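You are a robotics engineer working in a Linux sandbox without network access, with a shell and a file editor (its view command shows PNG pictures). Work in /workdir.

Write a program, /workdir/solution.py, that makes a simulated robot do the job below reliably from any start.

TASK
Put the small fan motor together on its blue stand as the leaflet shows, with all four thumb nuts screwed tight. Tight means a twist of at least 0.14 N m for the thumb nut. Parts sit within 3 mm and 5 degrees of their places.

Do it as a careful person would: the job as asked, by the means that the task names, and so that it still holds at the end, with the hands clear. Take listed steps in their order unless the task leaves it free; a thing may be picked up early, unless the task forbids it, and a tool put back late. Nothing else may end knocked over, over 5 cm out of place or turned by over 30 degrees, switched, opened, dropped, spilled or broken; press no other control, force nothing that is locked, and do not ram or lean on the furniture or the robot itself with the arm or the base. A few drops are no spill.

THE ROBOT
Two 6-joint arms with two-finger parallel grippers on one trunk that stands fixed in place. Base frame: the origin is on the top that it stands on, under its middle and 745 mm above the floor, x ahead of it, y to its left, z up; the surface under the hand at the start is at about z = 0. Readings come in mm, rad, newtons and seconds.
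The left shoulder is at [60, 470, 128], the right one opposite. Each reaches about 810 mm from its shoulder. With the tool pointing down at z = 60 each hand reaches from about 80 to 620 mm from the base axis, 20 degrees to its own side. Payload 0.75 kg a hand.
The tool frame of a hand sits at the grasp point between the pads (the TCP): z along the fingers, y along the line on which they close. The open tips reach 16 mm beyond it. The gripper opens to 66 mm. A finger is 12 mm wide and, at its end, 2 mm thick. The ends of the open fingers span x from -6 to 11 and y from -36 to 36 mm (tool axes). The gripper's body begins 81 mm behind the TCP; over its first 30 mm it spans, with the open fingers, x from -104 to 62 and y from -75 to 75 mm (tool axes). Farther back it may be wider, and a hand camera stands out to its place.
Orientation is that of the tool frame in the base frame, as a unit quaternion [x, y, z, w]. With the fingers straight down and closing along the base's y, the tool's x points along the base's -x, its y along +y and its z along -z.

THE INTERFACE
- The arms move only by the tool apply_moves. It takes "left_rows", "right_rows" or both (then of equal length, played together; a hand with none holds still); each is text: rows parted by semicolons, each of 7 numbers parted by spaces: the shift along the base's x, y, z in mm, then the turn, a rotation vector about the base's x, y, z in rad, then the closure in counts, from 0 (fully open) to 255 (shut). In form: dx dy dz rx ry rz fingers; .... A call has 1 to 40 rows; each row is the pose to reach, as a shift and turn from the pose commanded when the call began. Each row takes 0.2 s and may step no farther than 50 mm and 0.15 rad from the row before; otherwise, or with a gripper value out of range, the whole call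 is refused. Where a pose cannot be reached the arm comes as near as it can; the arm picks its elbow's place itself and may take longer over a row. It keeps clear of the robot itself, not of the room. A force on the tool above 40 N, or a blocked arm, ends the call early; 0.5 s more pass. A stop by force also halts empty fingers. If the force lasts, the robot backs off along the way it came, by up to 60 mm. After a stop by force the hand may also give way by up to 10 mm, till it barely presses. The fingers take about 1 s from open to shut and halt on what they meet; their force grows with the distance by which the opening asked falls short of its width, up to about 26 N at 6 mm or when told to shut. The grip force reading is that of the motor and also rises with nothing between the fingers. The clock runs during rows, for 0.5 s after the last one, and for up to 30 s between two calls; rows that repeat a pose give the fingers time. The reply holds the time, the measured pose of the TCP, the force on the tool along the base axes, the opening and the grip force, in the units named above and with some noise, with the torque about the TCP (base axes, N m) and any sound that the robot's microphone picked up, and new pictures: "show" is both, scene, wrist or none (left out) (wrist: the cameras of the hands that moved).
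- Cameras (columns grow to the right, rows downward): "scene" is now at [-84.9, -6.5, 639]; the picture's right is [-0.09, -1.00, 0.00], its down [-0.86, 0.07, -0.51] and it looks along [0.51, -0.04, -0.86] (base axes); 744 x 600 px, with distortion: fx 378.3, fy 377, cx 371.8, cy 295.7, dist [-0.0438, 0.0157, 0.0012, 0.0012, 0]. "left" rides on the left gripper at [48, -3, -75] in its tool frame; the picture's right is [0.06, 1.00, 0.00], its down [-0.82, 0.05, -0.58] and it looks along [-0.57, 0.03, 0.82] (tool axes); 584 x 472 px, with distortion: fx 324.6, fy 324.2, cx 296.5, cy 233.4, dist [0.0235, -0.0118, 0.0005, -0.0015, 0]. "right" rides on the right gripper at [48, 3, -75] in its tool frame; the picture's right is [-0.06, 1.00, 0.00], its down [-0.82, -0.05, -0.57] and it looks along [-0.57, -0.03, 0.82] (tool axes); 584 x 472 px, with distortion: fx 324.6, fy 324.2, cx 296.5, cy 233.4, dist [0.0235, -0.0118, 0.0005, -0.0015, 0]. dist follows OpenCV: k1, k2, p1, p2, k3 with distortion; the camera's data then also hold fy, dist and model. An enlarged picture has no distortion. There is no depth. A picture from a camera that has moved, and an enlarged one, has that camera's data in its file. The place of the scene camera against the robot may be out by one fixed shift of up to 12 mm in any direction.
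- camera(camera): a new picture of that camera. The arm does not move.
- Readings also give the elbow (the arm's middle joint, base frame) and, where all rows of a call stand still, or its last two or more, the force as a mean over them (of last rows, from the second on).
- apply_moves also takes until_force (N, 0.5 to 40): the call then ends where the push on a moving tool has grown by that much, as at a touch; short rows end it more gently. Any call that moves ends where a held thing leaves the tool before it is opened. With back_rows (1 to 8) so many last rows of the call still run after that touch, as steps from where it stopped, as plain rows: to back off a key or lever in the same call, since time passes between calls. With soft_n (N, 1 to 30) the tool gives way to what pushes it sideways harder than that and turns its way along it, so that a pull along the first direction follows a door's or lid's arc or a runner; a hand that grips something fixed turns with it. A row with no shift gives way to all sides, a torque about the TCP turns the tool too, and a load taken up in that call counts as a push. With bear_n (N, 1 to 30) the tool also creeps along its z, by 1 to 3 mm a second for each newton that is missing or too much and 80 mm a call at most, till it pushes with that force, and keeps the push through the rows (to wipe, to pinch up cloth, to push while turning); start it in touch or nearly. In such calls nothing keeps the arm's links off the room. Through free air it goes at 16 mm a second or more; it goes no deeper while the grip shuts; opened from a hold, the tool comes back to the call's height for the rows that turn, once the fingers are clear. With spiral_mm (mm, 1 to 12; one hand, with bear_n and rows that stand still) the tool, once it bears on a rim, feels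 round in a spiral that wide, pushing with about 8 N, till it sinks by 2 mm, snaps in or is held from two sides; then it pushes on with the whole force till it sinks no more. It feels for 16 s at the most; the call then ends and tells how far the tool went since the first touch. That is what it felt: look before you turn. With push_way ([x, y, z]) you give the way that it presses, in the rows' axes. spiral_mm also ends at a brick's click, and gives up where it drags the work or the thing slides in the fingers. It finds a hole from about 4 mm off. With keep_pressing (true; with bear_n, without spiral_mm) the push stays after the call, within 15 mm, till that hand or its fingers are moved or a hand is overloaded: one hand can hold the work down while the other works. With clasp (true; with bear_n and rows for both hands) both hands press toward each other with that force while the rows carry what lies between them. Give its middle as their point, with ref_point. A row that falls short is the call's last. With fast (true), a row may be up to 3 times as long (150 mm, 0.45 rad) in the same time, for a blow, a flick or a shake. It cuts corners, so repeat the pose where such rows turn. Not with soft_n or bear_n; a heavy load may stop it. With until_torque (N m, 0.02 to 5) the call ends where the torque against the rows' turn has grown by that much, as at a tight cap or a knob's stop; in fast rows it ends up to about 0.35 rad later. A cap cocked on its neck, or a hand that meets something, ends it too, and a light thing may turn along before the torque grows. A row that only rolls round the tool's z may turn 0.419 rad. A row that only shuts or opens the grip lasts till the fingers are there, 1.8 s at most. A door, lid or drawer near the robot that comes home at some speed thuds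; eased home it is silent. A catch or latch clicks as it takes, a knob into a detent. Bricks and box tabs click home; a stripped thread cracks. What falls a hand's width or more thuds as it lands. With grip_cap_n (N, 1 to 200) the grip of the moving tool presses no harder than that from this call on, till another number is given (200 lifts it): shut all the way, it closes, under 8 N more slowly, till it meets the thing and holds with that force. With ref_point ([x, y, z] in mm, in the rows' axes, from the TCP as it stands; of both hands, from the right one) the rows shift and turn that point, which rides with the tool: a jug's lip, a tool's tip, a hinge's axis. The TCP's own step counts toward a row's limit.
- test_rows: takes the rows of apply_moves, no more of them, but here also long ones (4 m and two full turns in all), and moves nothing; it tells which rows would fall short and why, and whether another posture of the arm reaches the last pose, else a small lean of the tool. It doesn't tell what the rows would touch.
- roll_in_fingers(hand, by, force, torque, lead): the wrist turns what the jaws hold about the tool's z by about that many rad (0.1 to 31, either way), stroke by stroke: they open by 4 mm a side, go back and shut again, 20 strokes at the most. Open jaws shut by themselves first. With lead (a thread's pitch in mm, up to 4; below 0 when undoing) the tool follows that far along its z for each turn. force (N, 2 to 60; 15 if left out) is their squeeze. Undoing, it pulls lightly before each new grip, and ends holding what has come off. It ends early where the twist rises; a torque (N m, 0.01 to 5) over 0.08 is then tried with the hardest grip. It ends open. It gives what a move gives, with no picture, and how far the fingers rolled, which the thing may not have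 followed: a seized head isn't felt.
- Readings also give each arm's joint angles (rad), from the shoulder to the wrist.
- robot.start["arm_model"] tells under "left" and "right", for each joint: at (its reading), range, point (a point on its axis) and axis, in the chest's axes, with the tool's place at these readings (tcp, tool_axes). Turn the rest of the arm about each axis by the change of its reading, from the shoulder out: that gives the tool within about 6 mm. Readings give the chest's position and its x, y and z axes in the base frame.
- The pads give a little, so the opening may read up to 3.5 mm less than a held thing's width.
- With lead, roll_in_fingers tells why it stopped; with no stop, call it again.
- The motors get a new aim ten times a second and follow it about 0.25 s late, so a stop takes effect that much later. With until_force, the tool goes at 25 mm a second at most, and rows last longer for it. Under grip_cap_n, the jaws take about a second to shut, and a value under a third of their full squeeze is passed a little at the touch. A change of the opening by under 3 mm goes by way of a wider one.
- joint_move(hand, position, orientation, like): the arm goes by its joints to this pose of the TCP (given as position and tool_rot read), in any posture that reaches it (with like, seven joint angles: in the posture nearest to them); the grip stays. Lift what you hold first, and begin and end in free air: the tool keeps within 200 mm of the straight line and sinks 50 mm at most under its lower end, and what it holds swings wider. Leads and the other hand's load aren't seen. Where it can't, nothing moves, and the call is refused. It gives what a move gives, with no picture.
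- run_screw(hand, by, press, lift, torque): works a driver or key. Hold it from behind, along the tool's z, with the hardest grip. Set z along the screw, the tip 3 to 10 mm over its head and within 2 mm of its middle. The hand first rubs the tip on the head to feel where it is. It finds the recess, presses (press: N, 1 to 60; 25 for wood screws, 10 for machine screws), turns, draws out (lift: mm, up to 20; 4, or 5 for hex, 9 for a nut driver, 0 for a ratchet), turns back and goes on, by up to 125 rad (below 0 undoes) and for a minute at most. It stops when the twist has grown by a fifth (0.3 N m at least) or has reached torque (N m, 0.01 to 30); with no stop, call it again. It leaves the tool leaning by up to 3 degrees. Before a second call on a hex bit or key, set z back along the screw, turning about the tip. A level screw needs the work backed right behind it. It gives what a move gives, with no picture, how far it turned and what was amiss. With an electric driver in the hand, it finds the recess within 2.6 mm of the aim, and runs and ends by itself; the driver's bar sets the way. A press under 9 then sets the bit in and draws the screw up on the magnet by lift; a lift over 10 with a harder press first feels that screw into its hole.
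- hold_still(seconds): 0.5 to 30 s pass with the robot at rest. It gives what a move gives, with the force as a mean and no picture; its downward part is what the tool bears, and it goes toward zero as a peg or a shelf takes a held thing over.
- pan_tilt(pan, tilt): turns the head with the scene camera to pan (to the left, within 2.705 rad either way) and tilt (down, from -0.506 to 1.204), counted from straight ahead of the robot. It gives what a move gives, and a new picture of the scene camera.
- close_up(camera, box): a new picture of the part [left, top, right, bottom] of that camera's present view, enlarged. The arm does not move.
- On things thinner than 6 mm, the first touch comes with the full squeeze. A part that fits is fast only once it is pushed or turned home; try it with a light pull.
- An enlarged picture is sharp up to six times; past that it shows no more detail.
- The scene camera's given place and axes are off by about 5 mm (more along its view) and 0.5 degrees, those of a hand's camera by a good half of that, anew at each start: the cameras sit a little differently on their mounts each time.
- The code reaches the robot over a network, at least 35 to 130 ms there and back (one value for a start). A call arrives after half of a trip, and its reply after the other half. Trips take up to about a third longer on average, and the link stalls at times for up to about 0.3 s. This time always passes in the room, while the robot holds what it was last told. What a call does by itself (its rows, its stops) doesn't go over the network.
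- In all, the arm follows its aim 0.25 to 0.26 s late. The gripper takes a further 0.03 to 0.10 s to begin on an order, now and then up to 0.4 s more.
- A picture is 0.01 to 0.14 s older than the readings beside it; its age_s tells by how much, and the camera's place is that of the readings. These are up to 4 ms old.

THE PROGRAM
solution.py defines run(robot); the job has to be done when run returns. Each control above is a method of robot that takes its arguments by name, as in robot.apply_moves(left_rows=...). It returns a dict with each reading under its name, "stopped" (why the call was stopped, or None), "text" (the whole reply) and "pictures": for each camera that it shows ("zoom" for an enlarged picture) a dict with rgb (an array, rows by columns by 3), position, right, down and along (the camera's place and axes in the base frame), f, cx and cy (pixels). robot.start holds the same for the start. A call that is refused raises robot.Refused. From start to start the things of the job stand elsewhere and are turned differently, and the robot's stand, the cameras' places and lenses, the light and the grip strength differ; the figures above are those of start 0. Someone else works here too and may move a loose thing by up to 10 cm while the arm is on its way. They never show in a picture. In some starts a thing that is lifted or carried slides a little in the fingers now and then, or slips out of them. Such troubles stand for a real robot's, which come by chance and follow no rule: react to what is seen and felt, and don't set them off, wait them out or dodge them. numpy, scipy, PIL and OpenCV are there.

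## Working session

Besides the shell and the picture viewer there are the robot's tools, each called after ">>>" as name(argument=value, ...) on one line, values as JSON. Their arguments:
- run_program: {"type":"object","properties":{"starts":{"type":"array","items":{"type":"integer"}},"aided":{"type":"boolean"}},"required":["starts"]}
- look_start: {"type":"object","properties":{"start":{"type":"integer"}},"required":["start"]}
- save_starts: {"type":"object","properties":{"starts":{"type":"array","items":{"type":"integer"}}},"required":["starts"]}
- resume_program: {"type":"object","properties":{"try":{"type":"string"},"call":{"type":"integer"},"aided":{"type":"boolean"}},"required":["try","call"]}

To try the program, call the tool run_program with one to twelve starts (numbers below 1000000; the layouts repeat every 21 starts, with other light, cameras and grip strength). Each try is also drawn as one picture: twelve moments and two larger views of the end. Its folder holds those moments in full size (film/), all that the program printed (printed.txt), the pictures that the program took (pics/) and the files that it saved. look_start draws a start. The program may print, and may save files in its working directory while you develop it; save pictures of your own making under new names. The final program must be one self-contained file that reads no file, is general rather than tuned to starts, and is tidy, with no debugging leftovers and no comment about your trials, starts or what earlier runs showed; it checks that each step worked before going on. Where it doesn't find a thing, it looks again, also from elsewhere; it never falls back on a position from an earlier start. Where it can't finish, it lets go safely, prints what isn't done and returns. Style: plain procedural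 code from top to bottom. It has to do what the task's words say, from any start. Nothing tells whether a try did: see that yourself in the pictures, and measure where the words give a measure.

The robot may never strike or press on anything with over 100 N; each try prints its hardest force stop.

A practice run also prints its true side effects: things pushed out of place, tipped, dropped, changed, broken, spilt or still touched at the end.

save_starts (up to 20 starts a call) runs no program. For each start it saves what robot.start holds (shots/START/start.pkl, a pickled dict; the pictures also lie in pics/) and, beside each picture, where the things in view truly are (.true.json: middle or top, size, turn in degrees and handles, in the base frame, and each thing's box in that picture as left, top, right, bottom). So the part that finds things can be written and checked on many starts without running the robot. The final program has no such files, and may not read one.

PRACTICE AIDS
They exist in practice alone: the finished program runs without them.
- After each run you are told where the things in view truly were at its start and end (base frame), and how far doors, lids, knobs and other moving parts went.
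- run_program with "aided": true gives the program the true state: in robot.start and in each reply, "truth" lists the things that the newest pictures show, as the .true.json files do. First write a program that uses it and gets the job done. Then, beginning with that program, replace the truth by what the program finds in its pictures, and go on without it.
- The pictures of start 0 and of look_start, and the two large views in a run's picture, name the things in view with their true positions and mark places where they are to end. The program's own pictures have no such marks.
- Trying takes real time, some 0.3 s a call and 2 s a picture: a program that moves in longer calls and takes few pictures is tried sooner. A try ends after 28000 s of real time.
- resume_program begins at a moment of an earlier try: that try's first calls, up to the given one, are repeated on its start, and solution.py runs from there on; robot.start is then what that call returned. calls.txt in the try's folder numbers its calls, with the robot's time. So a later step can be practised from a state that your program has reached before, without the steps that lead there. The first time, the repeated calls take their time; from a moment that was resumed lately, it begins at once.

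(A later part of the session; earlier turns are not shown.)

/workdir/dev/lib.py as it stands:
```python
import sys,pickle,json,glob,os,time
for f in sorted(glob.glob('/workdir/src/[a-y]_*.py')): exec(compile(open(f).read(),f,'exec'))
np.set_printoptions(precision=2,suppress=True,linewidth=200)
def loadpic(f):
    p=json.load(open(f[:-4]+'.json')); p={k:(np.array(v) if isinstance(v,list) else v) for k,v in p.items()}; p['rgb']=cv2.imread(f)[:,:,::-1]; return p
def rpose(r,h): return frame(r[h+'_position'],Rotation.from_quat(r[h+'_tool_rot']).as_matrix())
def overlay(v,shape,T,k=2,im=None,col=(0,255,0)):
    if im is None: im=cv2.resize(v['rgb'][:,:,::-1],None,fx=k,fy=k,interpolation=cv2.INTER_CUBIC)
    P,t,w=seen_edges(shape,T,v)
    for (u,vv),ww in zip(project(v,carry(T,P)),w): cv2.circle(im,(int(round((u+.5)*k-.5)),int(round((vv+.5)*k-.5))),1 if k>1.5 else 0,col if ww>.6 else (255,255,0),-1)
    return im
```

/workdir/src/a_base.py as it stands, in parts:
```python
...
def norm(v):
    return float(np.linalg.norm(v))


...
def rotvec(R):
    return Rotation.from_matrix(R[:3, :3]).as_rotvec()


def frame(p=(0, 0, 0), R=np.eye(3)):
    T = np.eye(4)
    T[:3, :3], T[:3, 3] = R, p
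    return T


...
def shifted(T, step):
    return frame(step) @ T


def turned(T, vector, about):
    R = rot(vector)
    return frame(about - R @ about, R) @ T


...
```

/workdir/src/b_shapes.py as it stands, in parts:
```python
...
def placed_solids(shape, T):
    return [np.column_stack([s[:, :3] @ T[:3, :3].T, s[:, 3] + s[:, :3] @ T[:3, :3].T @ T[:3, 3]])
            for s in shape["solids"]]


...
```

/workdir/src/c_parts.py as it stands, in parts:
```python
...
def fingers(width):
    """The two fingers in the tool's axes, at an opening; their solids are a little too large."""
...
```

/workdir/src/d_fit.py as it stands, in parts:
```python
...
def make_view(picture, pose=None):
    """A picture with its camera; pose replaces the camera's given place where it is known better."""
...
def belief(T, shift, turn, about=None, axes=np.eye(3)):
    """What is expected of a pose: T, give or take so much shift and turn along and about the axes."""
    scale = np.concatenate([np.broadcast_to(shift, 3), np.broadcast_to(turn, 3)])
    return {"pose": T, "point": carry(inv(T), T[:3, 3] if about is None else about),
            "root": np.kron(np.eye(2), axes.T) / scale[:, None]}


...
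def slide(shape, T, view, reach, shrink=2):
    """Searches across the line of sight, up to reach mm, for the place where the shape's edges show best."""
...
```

```bash
cd /workdir && cat > src/e_kin.py <<'E'
# ---------------------------------------------------------------- the arms' geometry

SIDE = {"left": -1, "right": 1}
OTHER = {"left": "right", "right": "left"}
SHOULDER = {"left": np.array([60.0, 470, 128]), "right": np.array([60.0, -470, 128])}
UPPER_ARM, CROOK, FOREARM, HAND_LENGTH = 305.85, 0.19595, 300.0, 199.75
LOWEST = np.array([-2.9, -1.6, 0.36, -2.6, 0.3, -2.95])
HIGHEST = np.array([2.9, 1.17, 2.95, 2.6, 2.14, 2.95])


def forward(hand, q):
    """The tool's pose at six joint angles, and its shift and turn for a turn of each joint."""
    s = SIDE[hand]
    links = ((s * EZ, 0 * EZ), (EY, UPPER_ARM * np.array([np.sin(CROOK), 0, np.cos(CROOK)])), (EY, FOREARM * EZ),
             (s * EZ, 0 * EZ), (EY, HAND_LENGTH * EZ), (s * EZ, 0 * EZ))
    p, R, points, axes = SHOULDER[hand], np.eye(3), [], []
    for (axis, link), angle in zip(links, q):
        points.append(p)
        axes.append(R @ axis)
        R = R @ rot(axis * angle)
        p = p + R @ link
    return frame(p, R), np.hstack([np.cross(axes, p - np.array(points)), axes]).T


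def backward(hand, T):
    """Joint angles for a pose of the tool, with the elbow up; the arm is stretched if it is too far."""
    s = SIDE[hand]
    wrist = T[:3, 3] - HAND_LENGTH * T[:3, 2] - SHOULDER[hand]
    reach = norm(wrist)
    bearing, slope = np.arctan2(wrist[1], wrist[0]), np.arctan2(np.hypot(*wrist[:2]), wrist[2])
    a = np.arccos(np.clip((UPPER_ARM ** 2 + reach ** 2 - FOREARM ** 2) / (2 * UPPER_ARM * reach), -1, 1))
    b = np.arccos(np.clip((FOREARM ** 2 + reach ** 2 - UPPER_ARM ** 2) / (2 * FOREARM * reach), -1, 1))
    M = (rot(bearing * EZ) @ rot((slope + b) * EY)).T @ T[:3, :3]
    return np.array([s * bearing, slope - a - CROOK, a + b + CROOK, s * np.arctan2(M[1, 2], M[0, 2]),
                     np.arccos(np.clip(M[2, 2], -1, 1)), s * np.arctan2(M[2, 1], -M[2, 0])])


E
cat > dev/t2.py <<'E'
exec(open('/workdir/dev/lib.py').read())
from scipy.optimize import least_squares
OUT=[]
for run in ('009_start9','009_start18'):
  st,S,D=pickle.load(open(f'/workdir/runs/{run}/d.pkl','rb'));S0=frame([S[0],S[1],9])
  for h in SIDE:
    v=make_view(st['pictures'][h]);M=inv(rpose(st,h))@v['given'];v['pose']=M;sh=fingers(st[h+'_gripper_width'])
    T,sc=max((fit(sh,slide(sh,frame(M[:3,2]*d),v,8)[0],[v],belief(frame(),4,.006),(14,10,8,5,3,2,1.5)) for d in (-5,0,5)),key=lambda x:x[1])
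    Mt=inv(T)@M;rows=[]
    for hh,qc,dr,r0,r1,z in D:
        if hh!=h: continue
        v=make_view(z,rpose(r1,h)@Mt);v['screens']=placed_solids(sh,rpose(r1,h))
        T,s=max((fit(STAND,slide(STAND,turned(S0,v['pose'][:3,2]*a,S0[:3,3]),v,30,4)[0],[v],belief(S0,20,.2),(14,10,8,5,3,2,1.5)) for a in (-.05,0,.05)),key=lambda x:x[1])
        rows.append((qc,dr,r0,r1,S0@inv(T)@rpose(r1,h),s))
    OUT.append((run,h,rows))
pickle.dump(OUT,open('/workdir/dev/cal.pkl','wb'))
E
time python3 dev/t2.py
cat > dev/t3.py <<'E'
exec(open('/workdir/dev/lib.py').read())
from scipy.optimize import least_squares
def grav(h,q):
    T,J=forward(h,q); w=T[:3,3]-90*T[:3,2]
    Jw=J[:3]+np.cross(J[3:].T,w-T[:3,3]).T
    g=-Jw[2]*1.0
    g[1]+=0.7*(305.85*np.sin(q[1]+CROOK)+180*np.sin(q[1]+q[2]))+0.8*210*np.sin(q[1]+CROOK); g[2]+=0.7*180*np.sin(q[1]+q[2])
    return g*9.81e-3
for run,h,rows in pickle.load(open('/workdir/dev/cal.pkl','rb')):
    print(run,h,'score',min(r[5] for r in rows))
    Q=np.array([np.delete(r[3][h+'_joint angles'],2) for r in rows]);QC=np.array([r[0] for r in rows]);G=np.array([grav(h,q) for q in Q])
    Q0=np.array([np.delete(r[2][h+'_joint angles'],2) for r in rows])
    d=np.array([np.r_[rpose(r[3],h)[:3,3]-forward(h,q)[0][:3,3],rotvec(rpose(r[3],h)@inv(forward(h,q)[0]))*1000] for r,q in zip(rows,Q)]);print(' read-fk',d.mean(0),d.std(0))
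    E=(QC-Q)*1000
    TAU=np.array([[ (forward(h,q)[1]*np.r_[[1e-3]*3,1,1,1][:,None]).T@np.r_[r[k][h+'_wrist_force'],r[k][h+'_torque']] for r,q in zip(rows,Q)] for k in (2,3)])
    for j in range(6):
        A=np.c_[np.ones(len(Q)),G[:,j]];c=np.linalg.lstsq(A,E[:,j],rcond=1e-6)[0]
        dq=(Q0-Q)[:,j];k=((TAU[0]-TAU[1])[:,j]@dq)/(dq@dq)
        print('  j',j,'sag',c,'res %.1f'%np.std(E[:,j]-A@c),'Gmean %.2f'%G[:,j].mean(),'k %.0f'%k,'tau %.2f'%TAU[1][:,j].mean(),'fric %.1f +- %.1f'%(np.mean(-dq*[r[1][j] for r in rows])*1000,np.std(dq*[r[1][j] for r in rows])*1000))
    ok=[i for i,r in enumerate(rows) if r[5]>.6]
    for name,sig in (('offs',[.05]*6+[1e-6]*6+[1e-3]*3+[1e-6]*3),('+base',[.05]*6+[1e-6]*6+[5]*3+[1e-6]*3),('+flex',[.05]*6+[.01]*6+[5]*3+[1e-6]*3),('+tilt',[.05]*6+[.01]*6+[5]*3+[.02]*3)):
        sig=np.array(sig)
        def res(x):
            o=[]
            for i in ok:
                Tt=rows[i][4];T=turned(forward(h,Q[i]+x[:6]+x[6:12]*G[i])[0],x[15:18],SHOULDER[h]);T=shifted(T,x[12:15])@inv(forward(h,Q[i])[0])@rpose(rows[i][3],h)
                o.append(np.r_[Tt[:3,3]-T[:3,3],rotvec(Tt@inv(T))*200])
            return np.array(o)
        x=least_squares(lambda y:np.r_[res(y*sig).ravel()/.4,y],np.zeros(18)).x*sig
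        print(' ',name,res(x).std(0),x[:12]*1000 if name=='+flex' else '',x[12:15] if name=='+flex' else '')
E
python3 dev/t3.py
```

```text
009_start9 left score 0.6468699764780221
 read-fk [ 0.1  -0.01  0.1  -0.85  0.15  0.86] [0.26 0.16 0.33 1.16 1.21 1.1 ]
  j 0 sag [-0.48  0.  ] res 2.0 Gmean 0.00 k 33 tau 0.09 fric 1.2 +- 4.8
  j 1 sag [-2.22 -1.76] res 2.6 Gmean 4.54 k 5 tau 0.12 fric 11.1 +- 5.3
  j 2 sag [ 3.13 -2.76] res 3.5 Gmean 4.25 k 54 tau 0.20 fric 8.6 +- 8.0
  j 3 sag [ 0.89 -8.37] res 1.5 Gmean -0.17 k -12 tau -0.03 fric 3.4 +- 2.5
  j 4 sag [-0.17 -3.51] res 3.8 Gmean 0.11 k -24 tau 0.07 fric 2.9 +- 6.5
  j 5 sag [-0.79 -0.  ] res 2.9 Gmean 0.00 k 1 tau -0.00 fric 3.3 +- 6.7
  offs [4.36 3.52 2.3  0.95 1.36 0.47]  
  +base [4.13 2.68 2.53 0.43 0.54 0.83]  
  +flex [3.69 2.31 1.57 1.33 1.49 0.47] [-9.02  7.    1.63 18.81 38.6  -2.01  0.   -1.38 -0.04 15.62 17.09 -0.  ] [5.05 7.78 4.54]
  +tilt [2.87 1.93 1.28 1.07 1.09 0.37]  
009_start9 right score 0.7147247588627449
 read-fk [-0.04  0.05  0.13  0.66  0.41 -0.73] [0.22 0.23 0.32 1.2  0.92 1.39]
  j 0 sag [-1.  0.] res 2.0 Gmean 0.00 k 0 tau -0.02 fric 4.2 +- 4.3
  j 1 sag [-3.91 -1.39] res 2.4 Gmean 6.17 k 7 tau 0.03 fric 11.3 +- 6.0
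  j 2 sag [ 8.27 -3.47] res 4.3 Gmean 4.27 k 52 tau 0.04 fric 9.7 +- 10.7
  j 3 sag [-0.36 -9.79] res 1.9 Gmean -0.41 k 2 tau -0.04 fric 3.8 +- 3.1
  j 4 sag [-0.57 -7.51] res 3.1 Gmean 0.12 k -35 tau -0.02 fric 1.8 +- 6.8
  j 5 sag [-0.83  0.  ] res 3.6 Gmean -0.00 k 0 tau -0.00 fric 3.9 +- 5.2
  offs [5.15 1.99 1.88 0.59 0.53 0.23]  
  +base [3.28 1.2  1.79 0.59 0.3  0.31]  
  +flex [2.52 0.99 1.08 0.82 1.23 0.34] [  6.41  16.75   2.65 -16.1    3.74  37.73  -0.    -1.41  -2.87  21.78  21.78  -0.  ] [-1.98 -9.42  3.06]
  +tilt [1.81 0.94 0.97 0.73 1.18 0.51]  
009_start18 left score 0.6741446735439027
 read-fk [ 0.03 -0.11  0.07 -1.16  0.21  0.59] [0.29 0.19 0.3  1.12 1.05 1.17]
  j 0 sag [-1.46  0.  ] res 2.4 Gmean 0.00 k 1 tau 0.05 fric 2.6 +- 3.8
  j 1 sag [-4.53 -1.29] res 2.8 Gmean 4.67 k 31 tau 0.19 fric 9.6 +- 4.2
  j 2 sag [-9.23  0.19] res 2.5 Gmean 4.29 k 104 tau 0.31 fric 5.9 +- 5.7
  j 3 sag [-0.21 -8.47] res 3.1 Gmean -0.20 k -7 tau -0.04 fric 1.8 +- 4.2
  j 4 sag [-0.16 -6.76] res 2.5 Gmean 0.15 k -25 tau 0.06 fric 1.7 +- 4.8
  j 5 sag [-0.06  0.  ] res 4.2 Gmean -0.00 k -0 tau 0.01 fric 1.0 +- 6.4
  offs [2.77 2.17 0.99 0.36 1.03 0.26]  
  +base [2.38 1.79 1.25 0.63 0.87 0.52]  
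  +flex [1.99 1.74 0.96 0.84 1.24 0.52] [  3.15   4.45  -2.97 -17.31   0.61 -37.81  -0.    -0.63   1.8    3.26  10.13   0.  ] [0.89 4.03 1.71]
  +tilt [1.61 1.48 0.76 0.36 0.89 0.33]  
009_start18 right score 0.7313599922761017
 read-fk [ 0.08  0.07  0.04  0.48 -0.05 -0.39] [0.24 0.25 0.36 0.86 1.05 1.04]
  j 0 sag [0.4 0. ] res 1.7 Gmean 0.00 k -7 tau -0.06 fric 1.8 +- 2.9
  j 1 sag [-0.49 -1.98] res 3.1 Gmean 5.65 k 20 tau 0.14 fric 10.7 +- 4.1
  j 2 sag [ 3.14 -2.64] res 4.4 Gmean 4.29 k 87 tau 0.28 fric 6.8 +- 7.2
  j 3 sag [ -0.75 -10.27] res 1.9 Gmean -0.34 k 1 tau -0.08 fric 3.2 +- 2.9
  j 4 sag [-1.25 -3.79] res 2.2 Gmean 0.14 k -58 tau 0.10 fric 2.7 +- 5.5
  j 5 sag [1.21 0.  ] res 2.9 Gmean 0.00 k 2 tau 0.00 fric 3.3 +- 4.9
  offs [2.74 1.53 0.92 0.47 0.38 0.31]  
  +base [2.13 0.64 0.94 0.45 0.23 0.61]  
  +flex [1.66 0.53 0.68 0.46 0.84 0.52] [  6.49  -0.36   7.24 -13.88   1.87  46.83  -0.    -0.07  -1.48  11.19  17.2   -0.  ] [ 2.7  -4.54  4.69]
  +tilt [1.1  0.54 0.58 0.57 0.77 0.51]  
real	0m29.776s
user	0m29.220s
sys	0m0.292s
```

```bash
cd /workdir && ls -la . src dev runs && wc -l src/* dev/*.py
```

```text
.:
total 52
drwxr-xr-x  9 agent agent 4096 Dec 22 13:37 .
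drwxr-xr-x 22 root  root  4096 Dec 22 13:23 ..
drwxr-xr-x  2 agent agent 4096 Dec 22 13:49 dev
-rw-r--r--  1 agent agent  588 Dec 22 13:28 mont.py
drwxr-xr-x  2 agent agent 4096 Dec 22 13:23 pics
drwxr-xr-x 12 agent agent 4096 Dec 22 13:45 runs
drwxr-xr-x 42 agent agent 4096 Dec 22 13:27 shots
-rw-r--r--  1 agent agent 4537 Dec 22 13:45 solution.py
drwxr-xr-x  2 agent agent 4096 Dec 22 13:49 src
drwxr-xr-x  3 agent agent 4096 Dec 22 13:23 start0
drwxr-xr-x  2 agent agent 4096 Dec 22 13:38 view

dev:
total 684
drwxr-xr-x 2 agent agent   4096 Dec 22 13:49 .
drwxr-xr-x 9 agent agent   4096 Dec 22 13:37 ..
-rw-r--r-- 1 agent agent 656527 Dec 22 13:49 cal.pkl
-rw-r--r-- 1 agent agent   5043 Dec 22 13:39 dims.py
-rw-r--r-- 1 agent agent   3311 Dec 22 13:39 fing.py
-rw-r--r-- 1 agent agent   2535 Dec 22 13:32 k0.py
-rw-r--r-- 1 agent agent    818 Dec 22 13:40 lib.py
-rw-r--r-- 1 agent agent   1067 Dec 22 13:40 t1.py
-rw-r--r-- 1 agent agent    960 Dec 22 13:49 t2.py
-rw-r--r-- 1 agent agent   2205 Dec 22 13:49 t3.py

runs:
total 48
drwxr-xr-x 12 agent agent 4096 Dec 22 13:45 .
drwxr-xr-x  9 agent agent 4096 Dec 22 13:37 ..
drwxr-xr-x  4 agent agent 4096 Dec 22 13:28 003_start0
drwxr-xr-x  4 agent agent 4096 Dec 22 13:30 004_start0
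drwxr-xr-x  4 agent agent 4096 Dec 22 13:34 005_start0
drwxr-xr-x  4 agent agent 4096 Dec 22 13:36 006_start0
drwxr-xr-x  4 agent agent 4096 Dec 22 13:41 007_start0
drwxr-xr-x  4 agent agent 4096 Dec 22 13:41 007_start1
drwxr-xr-x  4 agent agent 4096 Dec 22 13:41 007_start2
drwxr-xr-x  4 agent agent 4096 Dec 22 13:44 008_start1
drwxr-xr-x  4 agent agent 4096 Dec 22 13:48 009_start18
drwxr-xr-x  4 agent agent 4096 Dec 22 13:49 009_start9

src:
total 40
drwxr-xr-x 2 agent agent 4096 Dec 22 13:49 .
drwxr-xr-x 9 agent agent 4096 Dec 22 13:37 ..
-rw-r--r-- 1 agent agent 1576 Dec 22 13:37 a_base.py
-rw-r--r-- 1 agent agent 6067 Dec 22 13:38 b_shapes.py
-rw-r--r-- 1 agent agent 3670 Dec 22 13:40 c_parts.py
-rw-r--r-- 1 agent agent 8209 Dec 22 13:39 d_fit.py
-rw-r--r-- 1 agent agent 1863 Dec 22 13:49 e_kin.py
   75 src/a_base.py
  120 src/b_shapes.py
   65 src/c_parts.py
  159 src/d_fit.py
   37 src/e_kin.py
   71 dev/dims.py
   51 dev/fing.py
   46 dev/k0.py
   11 dev/lib.py
   17 dev/t1.py
   16 dev/t2.py
   30 dev/t3.py
  698 total
```

```bash
cd /workdir && cat src/a_base.py src/b_shapes.py src/c_parts.py
```

```text
"""Puts the small fan motor together on its stand. Lengths are in mm and angles in rad."""
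import itertools

import cv2
import numpy as np
from scipy.spatial.transform import Rotation

DEG = np.pi / 180
EX, EY, EZ = np.eye(3)


# ---------------------------------------------------------------- poses (4 x 4 matrices)

def norm(v):
    return float(np.linalg.norm(v))


def unit(v):
    return v / (np.linalg.norm(v, axis=-1, keepdims=True) + 1e-12)


def wrap(angle, period=2 * np.pi):
    return (angle + period / 2) % period - period / 2


def rot(vector):
    return cv2.Rodrigues(np.array(vector, float))[0]


def rotvec(R):
    return Rotation.from_matrix(R[:3, :3]).as_rotvec()


def frame(p=(0, 0, 0), R=np.eye(3)):
    T = np.eye(4)
    T[:3, :3], T[:3, 3] = R, p
    return T


def inv(T):
    return frame(-T[:3, :3].T @ T[:3, 3], T[:3, :3].T)


def carry(T, points):
    return np.asarray(points, float) @ T[:3, :3].T + T[:3, 3]


def shifted(T, step):
    return frame(step) @ T


def turned(T, vector, about):
    R = rot(vector)
    return frame(about - R @ about, R) @ T


def swing(a, b):
    """The shortest rotation vector that takes direction a to direction b."""
    axis = np.cross(a, b)
    return unit(axis) * np.arctan2(norm(axis), a @ b)


def lean(T):
    return float(np.arccos(np.clip(T[2, 2], -1, 1)))


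def heading(T):
    R = rot(swing(T[:3, 2], EZ)) @ T[:3, :3]
    return float(np.arctan2(R[1, 0], R[0, 0]))


def between(A, B, share):
    return frame(A[:3, 3] + share * (B[:3, 3] - A[:3, 3]), rot(share * rotvec(B @ inv(A))) @ A[:3, :3])


# ---------------------------------------------------------------- shapes
# A shape has creases (point, tangent, two face normals, bevel, weight), round uprights whose
# outline depends on the view (x, y, radius, foot, top, side) and convex solids (planes).

SIDES = 12
AROUND = np.array([[np.cos(a), np.sin(a), 0] for a in np.arange(SIDES) * 2 * np.pi / SIDES])


def creases(P, T, N1, N2, bevel, weight):
    columns = [np.broadcast_to(v, P.shape) for v in (P, T, N1, N2)]
    return np.column_stack(columns + [np.full(len(P), bevel), np.full(len(P), weight)])


def block(hx, hy, corner, z0, z1, x=0.0, y=0.0, bevel=0.3, step=2.0, rims=(1, 1), sides=True):
    """An upright prism on a rectangle with rounded corners; rims are the weights of foot and top."""
    P, N, uprights = [], [], []
    signs = [(1, 1), (-1, 1), (-1, -1), (1, -1)]
    centres = [np.array([x + sx * (hx - corner), y + sy * (hy - corner), 0]) for sx, sy in signs]
    for k in range(4):
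        count = int(corner * np.pi / 2 / step + 0.55)
        for a in (k + (np.arange(count) + 0.5) / max(count, 1)) * np.pi / 2:
            N.append([np.cos(a), np.sin(a), 0])
            P.append(centres[k])
        side = centres[(k + 1) % 4] - centres[k]
        count = int(norm(side) / step + 0.55)
        for share in (np.arange(count) + 0.5) / max(count, 1):
            N.append([np.cos((k + 1) * np.pi / 2), np.sin((k + 1) * np.pi / 2), 0])
            P.append(centres[k] + share * side)
        if sides and hx > corner:
            uprights.append([*centres[k][:2], corner, z0 + bevel, z1 - bevel, *signs[k], step])
    if sides and hx <= corner:
        uprights.append([x, y, corner, z0 + bevel, z1 - bevel, 0, 0, step])
    N = np.array(N)
    P = np.array(P) + (corner - bevel) * N
    edges = [creases(P + (z - up * bevel) * EZ, np.cross(EZ, N), N, up * EZ, bevel, weight)
             for z, up, weight in ((z0, -1, rims[0]), (z1, 1, rims[1])) if weight]
    reach = np.abs(AROUND[:, :2]) @ [hx - corner, hy - corner] + 0.966 * corner + AROUND[:, :2] @ [x, y]
    planes = np.vstack([np.column_stack([AROUND, reach]), [[0, 0, 1, z1], [0, 0, -1, -z0]]])
    planes[:, 3] -= 0.15 + 0.4 * bevel
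    return {"creases": edges, "uprights": uprights, "solids": [planes]}


def rod(r, z0, z1, x=0.0, y=0.0, **options):
    return block(r, r, r, z0, z1, x, y, **options)


def hole(r, z, x=0.0, y=0.0, ry=None, up=1, step=1.0, weight=1.0):
    """The rim of a round or oval opening in a level face."""
    ry = ry or r
    count = 4 * int((r + ry) * np.pi / 4 / step + 0.55)
    a = (np.arange(count) + 0.5) * 2 * np.pi / count
    P = np.column_stack([x + r * np.cos(a), y + ry * np.sin(a), z + 0 * a])
    T = unit(np.column_stack([-r * np.sin(a), ry * np.cos(a), 0 * a]))
    return {"creases": [creases(P, T, up * EZ, up * EZ, 0.0, weight)], "uprights": [], "solids": []}


def tube(r, height, bore, outer, inner):
    """A tube with chamfers of the given sizes on its outer and inner rims."""
    a = np.arange(0, 2 * np.pi, 2 * np.pi / int(7 * r + 0.55))
    out = np.column_stack([np.cos(a), np.sin(a), 0 * a])
    edges = []
    for up, z in ((EZ, height), (-EZ, 0)):
        for radius, depth, n1, n2 in ((r, outer, out, out + up), (r - outer, 0, out + up, up),
                                      (bore + inner, 0, up, up - out), (bore, inner, up - out, -out)):
            edges.append(creases(radius * out + z * EZ - depth * up, np.cross(EZ, out), unit(n1), unit(n2), 0.0, 1.0))
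    shape = rod(r, outer, height - outer, bevel=0.0, step=0.7, rims=(0, 0))
    return {**shape, "creases": edges, "solids": rod(r, inner, height - inner, bevel=0.0)["solids"]}


def join(*shapes):
    return {key: [item for shape in shapes for item in shape[key]] for key in ("creases", "uprights", "solids")}


def placed_solids(shape, T):
    return [np.column_stack([s[:, :3] @ T[:3, :3].T, s[:, 3] + s[:, :3] @ T[:3, :3].T @ T[:3, 3]])
            for s in shape["solids"]]


def moved(shape, step):
    x, y, z = step
    return {"creases": [c + np.r_[step, np.zeros(11)] for c in shape["creases"]],
            "uprights": [np.add(u, [x, y, 0, z, z, 0, 0, 0]) for u in shape["uprights"]],
            "solids": placed_solids(shape, frame(step))}


def hidden(P, eye, solids):
    """Which of the points have a solid between them and the eye."""
    out = np.zeros(len(P), bool)
    for s in solids:
        room = s[:, 3:] - s[:, :3] @ P.T
        rate = room - (s[:, 3] - s[:, :3] @ eye)[:, None]
        t = room / np.where(np.abs(rate) < 1e-9, 1e-9, rate)
        out |= np.where(rate < -1e-9, t, 0).max(0).clip(0) < np.where(rate >= -1e-9, t, 1).min(0).clip(max=1)
    return out


def outline(shape, eye):
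    """Points, tangents and weights of a shape's edges as seen from the eye, all in its own axes."""
    c = np.vstack(shape["creases"])
    P, T, N1, N2, bevel, weight = c[:, :3], c[:, 3:6], c[:, 6:9], c[:, 9:12], c[:, 12], c[:, 13]
    sight = unit(eye - P)
    a, b = (N1 * sight).sum(1), (N2 * sight).sum(1)
    both = (a > 0) & (b > 0)
    out = unit(np.where(both[:, None], N1 + N2, N1 * np.abs(b)[:, None] + N2 * np.abs(a)[:, None]))
    faint = (bevel > 0.15) | (np.abs((N1 * N2).sum(1) - 0.7) < 0.2)
    points, tangents = [P + bevel[:, None] * out], [T]
    weights = [weight * (np.maximum(a, b) > 0.12) * np.where(both & faint, 0.3, 1.0)]
    for x, y, r, z0, z1, sx, sy, step in shape["uprights"]:
        towards = np.arctan2(eye[1] - y, eye[0] - x)
        spread = np.arccos(min(1.0, r / (np.hypot(eye[0] - x, eye[1] - y) + 1e-9)))
        count = int((z1 - z0) / step + 1.05)
        z = z0 + (np.arange(count) + 0.5) * (z1 - z0) / count
        for angle in (towards - spread, towards + spread):
            nx, ny = np.cos(angle), np.sin(angle)
            points.append(np.column_stack([x + r * nx + 0 * z, y + r * ny + 0 * z, z]))
            tangents.append(np.tile(EZ, (count, 1)))
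            weights.append(np.full(count, float(spread > 0.5 and nx * sx >= 0 and ny * sy >= 0)))
    return np.vstack(points), np.vstack(tangents), np.concatenate(weights)


# ---------------------------------------------------------------- the motor's parts and the fingers
# Each part has its origin in the middle of its foot, with z up.

BOARD_TOP = 9.0
STUDS = [(24.0, 24.0), (-24.0, 24.0), (-24.0, -24.0), (24.0, -24.0)]
STUD_TOP, SHAFT_TOP = 118.0, 152.0


def vents(at, length, z):
    return join(*[hole(3.05, z, x=s * at, ry=length) for s in (1, -1)],
                *[hole(length, z, y=s * at, ry=3.05) for s in (1, -1)])


def stud_holes(z):
    return join(*[hole(2.74, z, x, y, step=0.8) for x, y in STUDS])


def solid_only(shape):
    return {**shape, "creases": [], "uprights": []}


STAND = join(block(54.7, 69.7, 1, 0, 15.8, bevel=1, step=3, rims=(0.2, 0.7)),
             block(31.7, 47.8, 1, 15.8, 30.2, bevel=1, step=3, rims=(0.2, 0.7)),
             block(29, 29, 5.2, 30.2, 38, bevel=0.1, rims=(0.3, 1)), vents(21, 8.05, 38), hole(7.36, 38),
             *[rod(5, 38, 58, x, y, rims=(0, 1), step=1.5) for x, y in STUDS],
             *[rod(2.27, 58, STUD_TOP, x, y, bevel=1.2, rims=(0, 1), step=1.3) for x, y in STUDS],
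             *[block(7, 10, 0.5, 38, 40.6, 0, y) for y in (36, -36)])
SHAPES = {
    "bush": tube(7, 14.2, 4.18, 0.62, 1.0),
    "ring": tube(13, 9.5, 7.64, 1.0, 1.0),
    "spacer": tube(7, 9.5, 4.24, 0.6, 1.0),
    "stator": join(block(29, 29, 5.3, 7, 27, bevel=0.1, step=1.5), stud_holes(27), hole(15.4, 27, weight=0.4),
                   {**rod(24.8, 27, 34.8, bevel=3, rims=(0, 0.4), sides=False), "solids": []},
                   *[solid_only(rod(4.6, 0.5, 33.5, *(21 * way[:2]))) for way in AROUND]),
    "rotor": join(rod(4, 0, 14, bevel=1, step=1, rims=(1, 0)), rod(6.4, 14, 24.3, step=1, rims=(1, 0)),
                  rod(15, 24.3, 43.9, bevel=1, step=1), rod(4, 43.9, 118.2, bevel=1, step=1, rims=(0, 1))),
    "bell": join(block(29, 29, 5.2, 10, 18, bevel=0.1, step=1.5), stud_holes(18), vents(21, 8.05, 18),
                 hole(7.36, 18), *[rod(5, 0, 10, x, y, rims=(1, 0), step=1.2) for x, y in STUDS]),
    "cover": join(rod(43.75, 0.5, 13.9, bevel=0.6), rod(11.4, 13.9, 25.5, bevel=0.6, step=1, rims=(0, 1)),
                  hole(4.83, 25.5), stud_holes(13.9), vents(31, 8.7, 13.9)),
    "nut": join(rod(5.15, 0.3, 12.8, bevel=1.2, step=0.7, rims=(1, 0)), rod(9.8, 12.8, 22, bevel=0.6, step=0.8),
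                hole(3.33, 22, step=0.5)),
}
TIP = np.array([3.45, 0.0, 16.4])


def fingers(width):
    """The two fingers in the tool's axes, at an opening; their solids are a little too large."""
    edges, solids = [], []
    for side in (1, -1):
        mirror = np.array([1, side, 1])
        back, front = np.array([-1.5, width / 2 - 0.1, 16.3]), np.array([8.4, width / 2, 16.4])
        for start, run, count in ((back, front - back, 14), (back, 36 * np.array([-0.367, 0.102, -1]), 36),
                                  (front + 1.37 * EY, 30 * np.array([0.193, 0.454, -1]), 36)):
            P = (start + run * (np.arange(count)[:, None] + 0.5) / count) * mirror
            edges.append(creases(P, unit(run * mirror), -EZ, -EZ, 0.0, 1.0))
        faces = (((-1, 0, 0.367), back), ((1, 0, 0.193), front), ((0, -1, -0.102), front),
                 ((0, 1, 0.454), front + 1.37 * EY), ((0, 0, 1), front), ((0, 0, -1), -81 * EZ), ((0, 1, 0), front + 27 * EY))
        knuckle = (((1, 0, 0), 29 * EX), ((-1, 0, 0), 0 * EX), ((0, -1, 0), front + 5 * EY),
                   ((0, 1, 0), front + 27 * EY), ((0.66, 0, 0.75), (19, 0, -33)), ((0, 0, -1), -58 * EZ))
        solids += [np.array([[*(np.array(n) * mirror), np.dot(n, p) + 0.5] for n, p in planes])
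                   for planes in (faces, knuckle)]
    return {"creases": edges, "uprights": [], "solids": solids}
```

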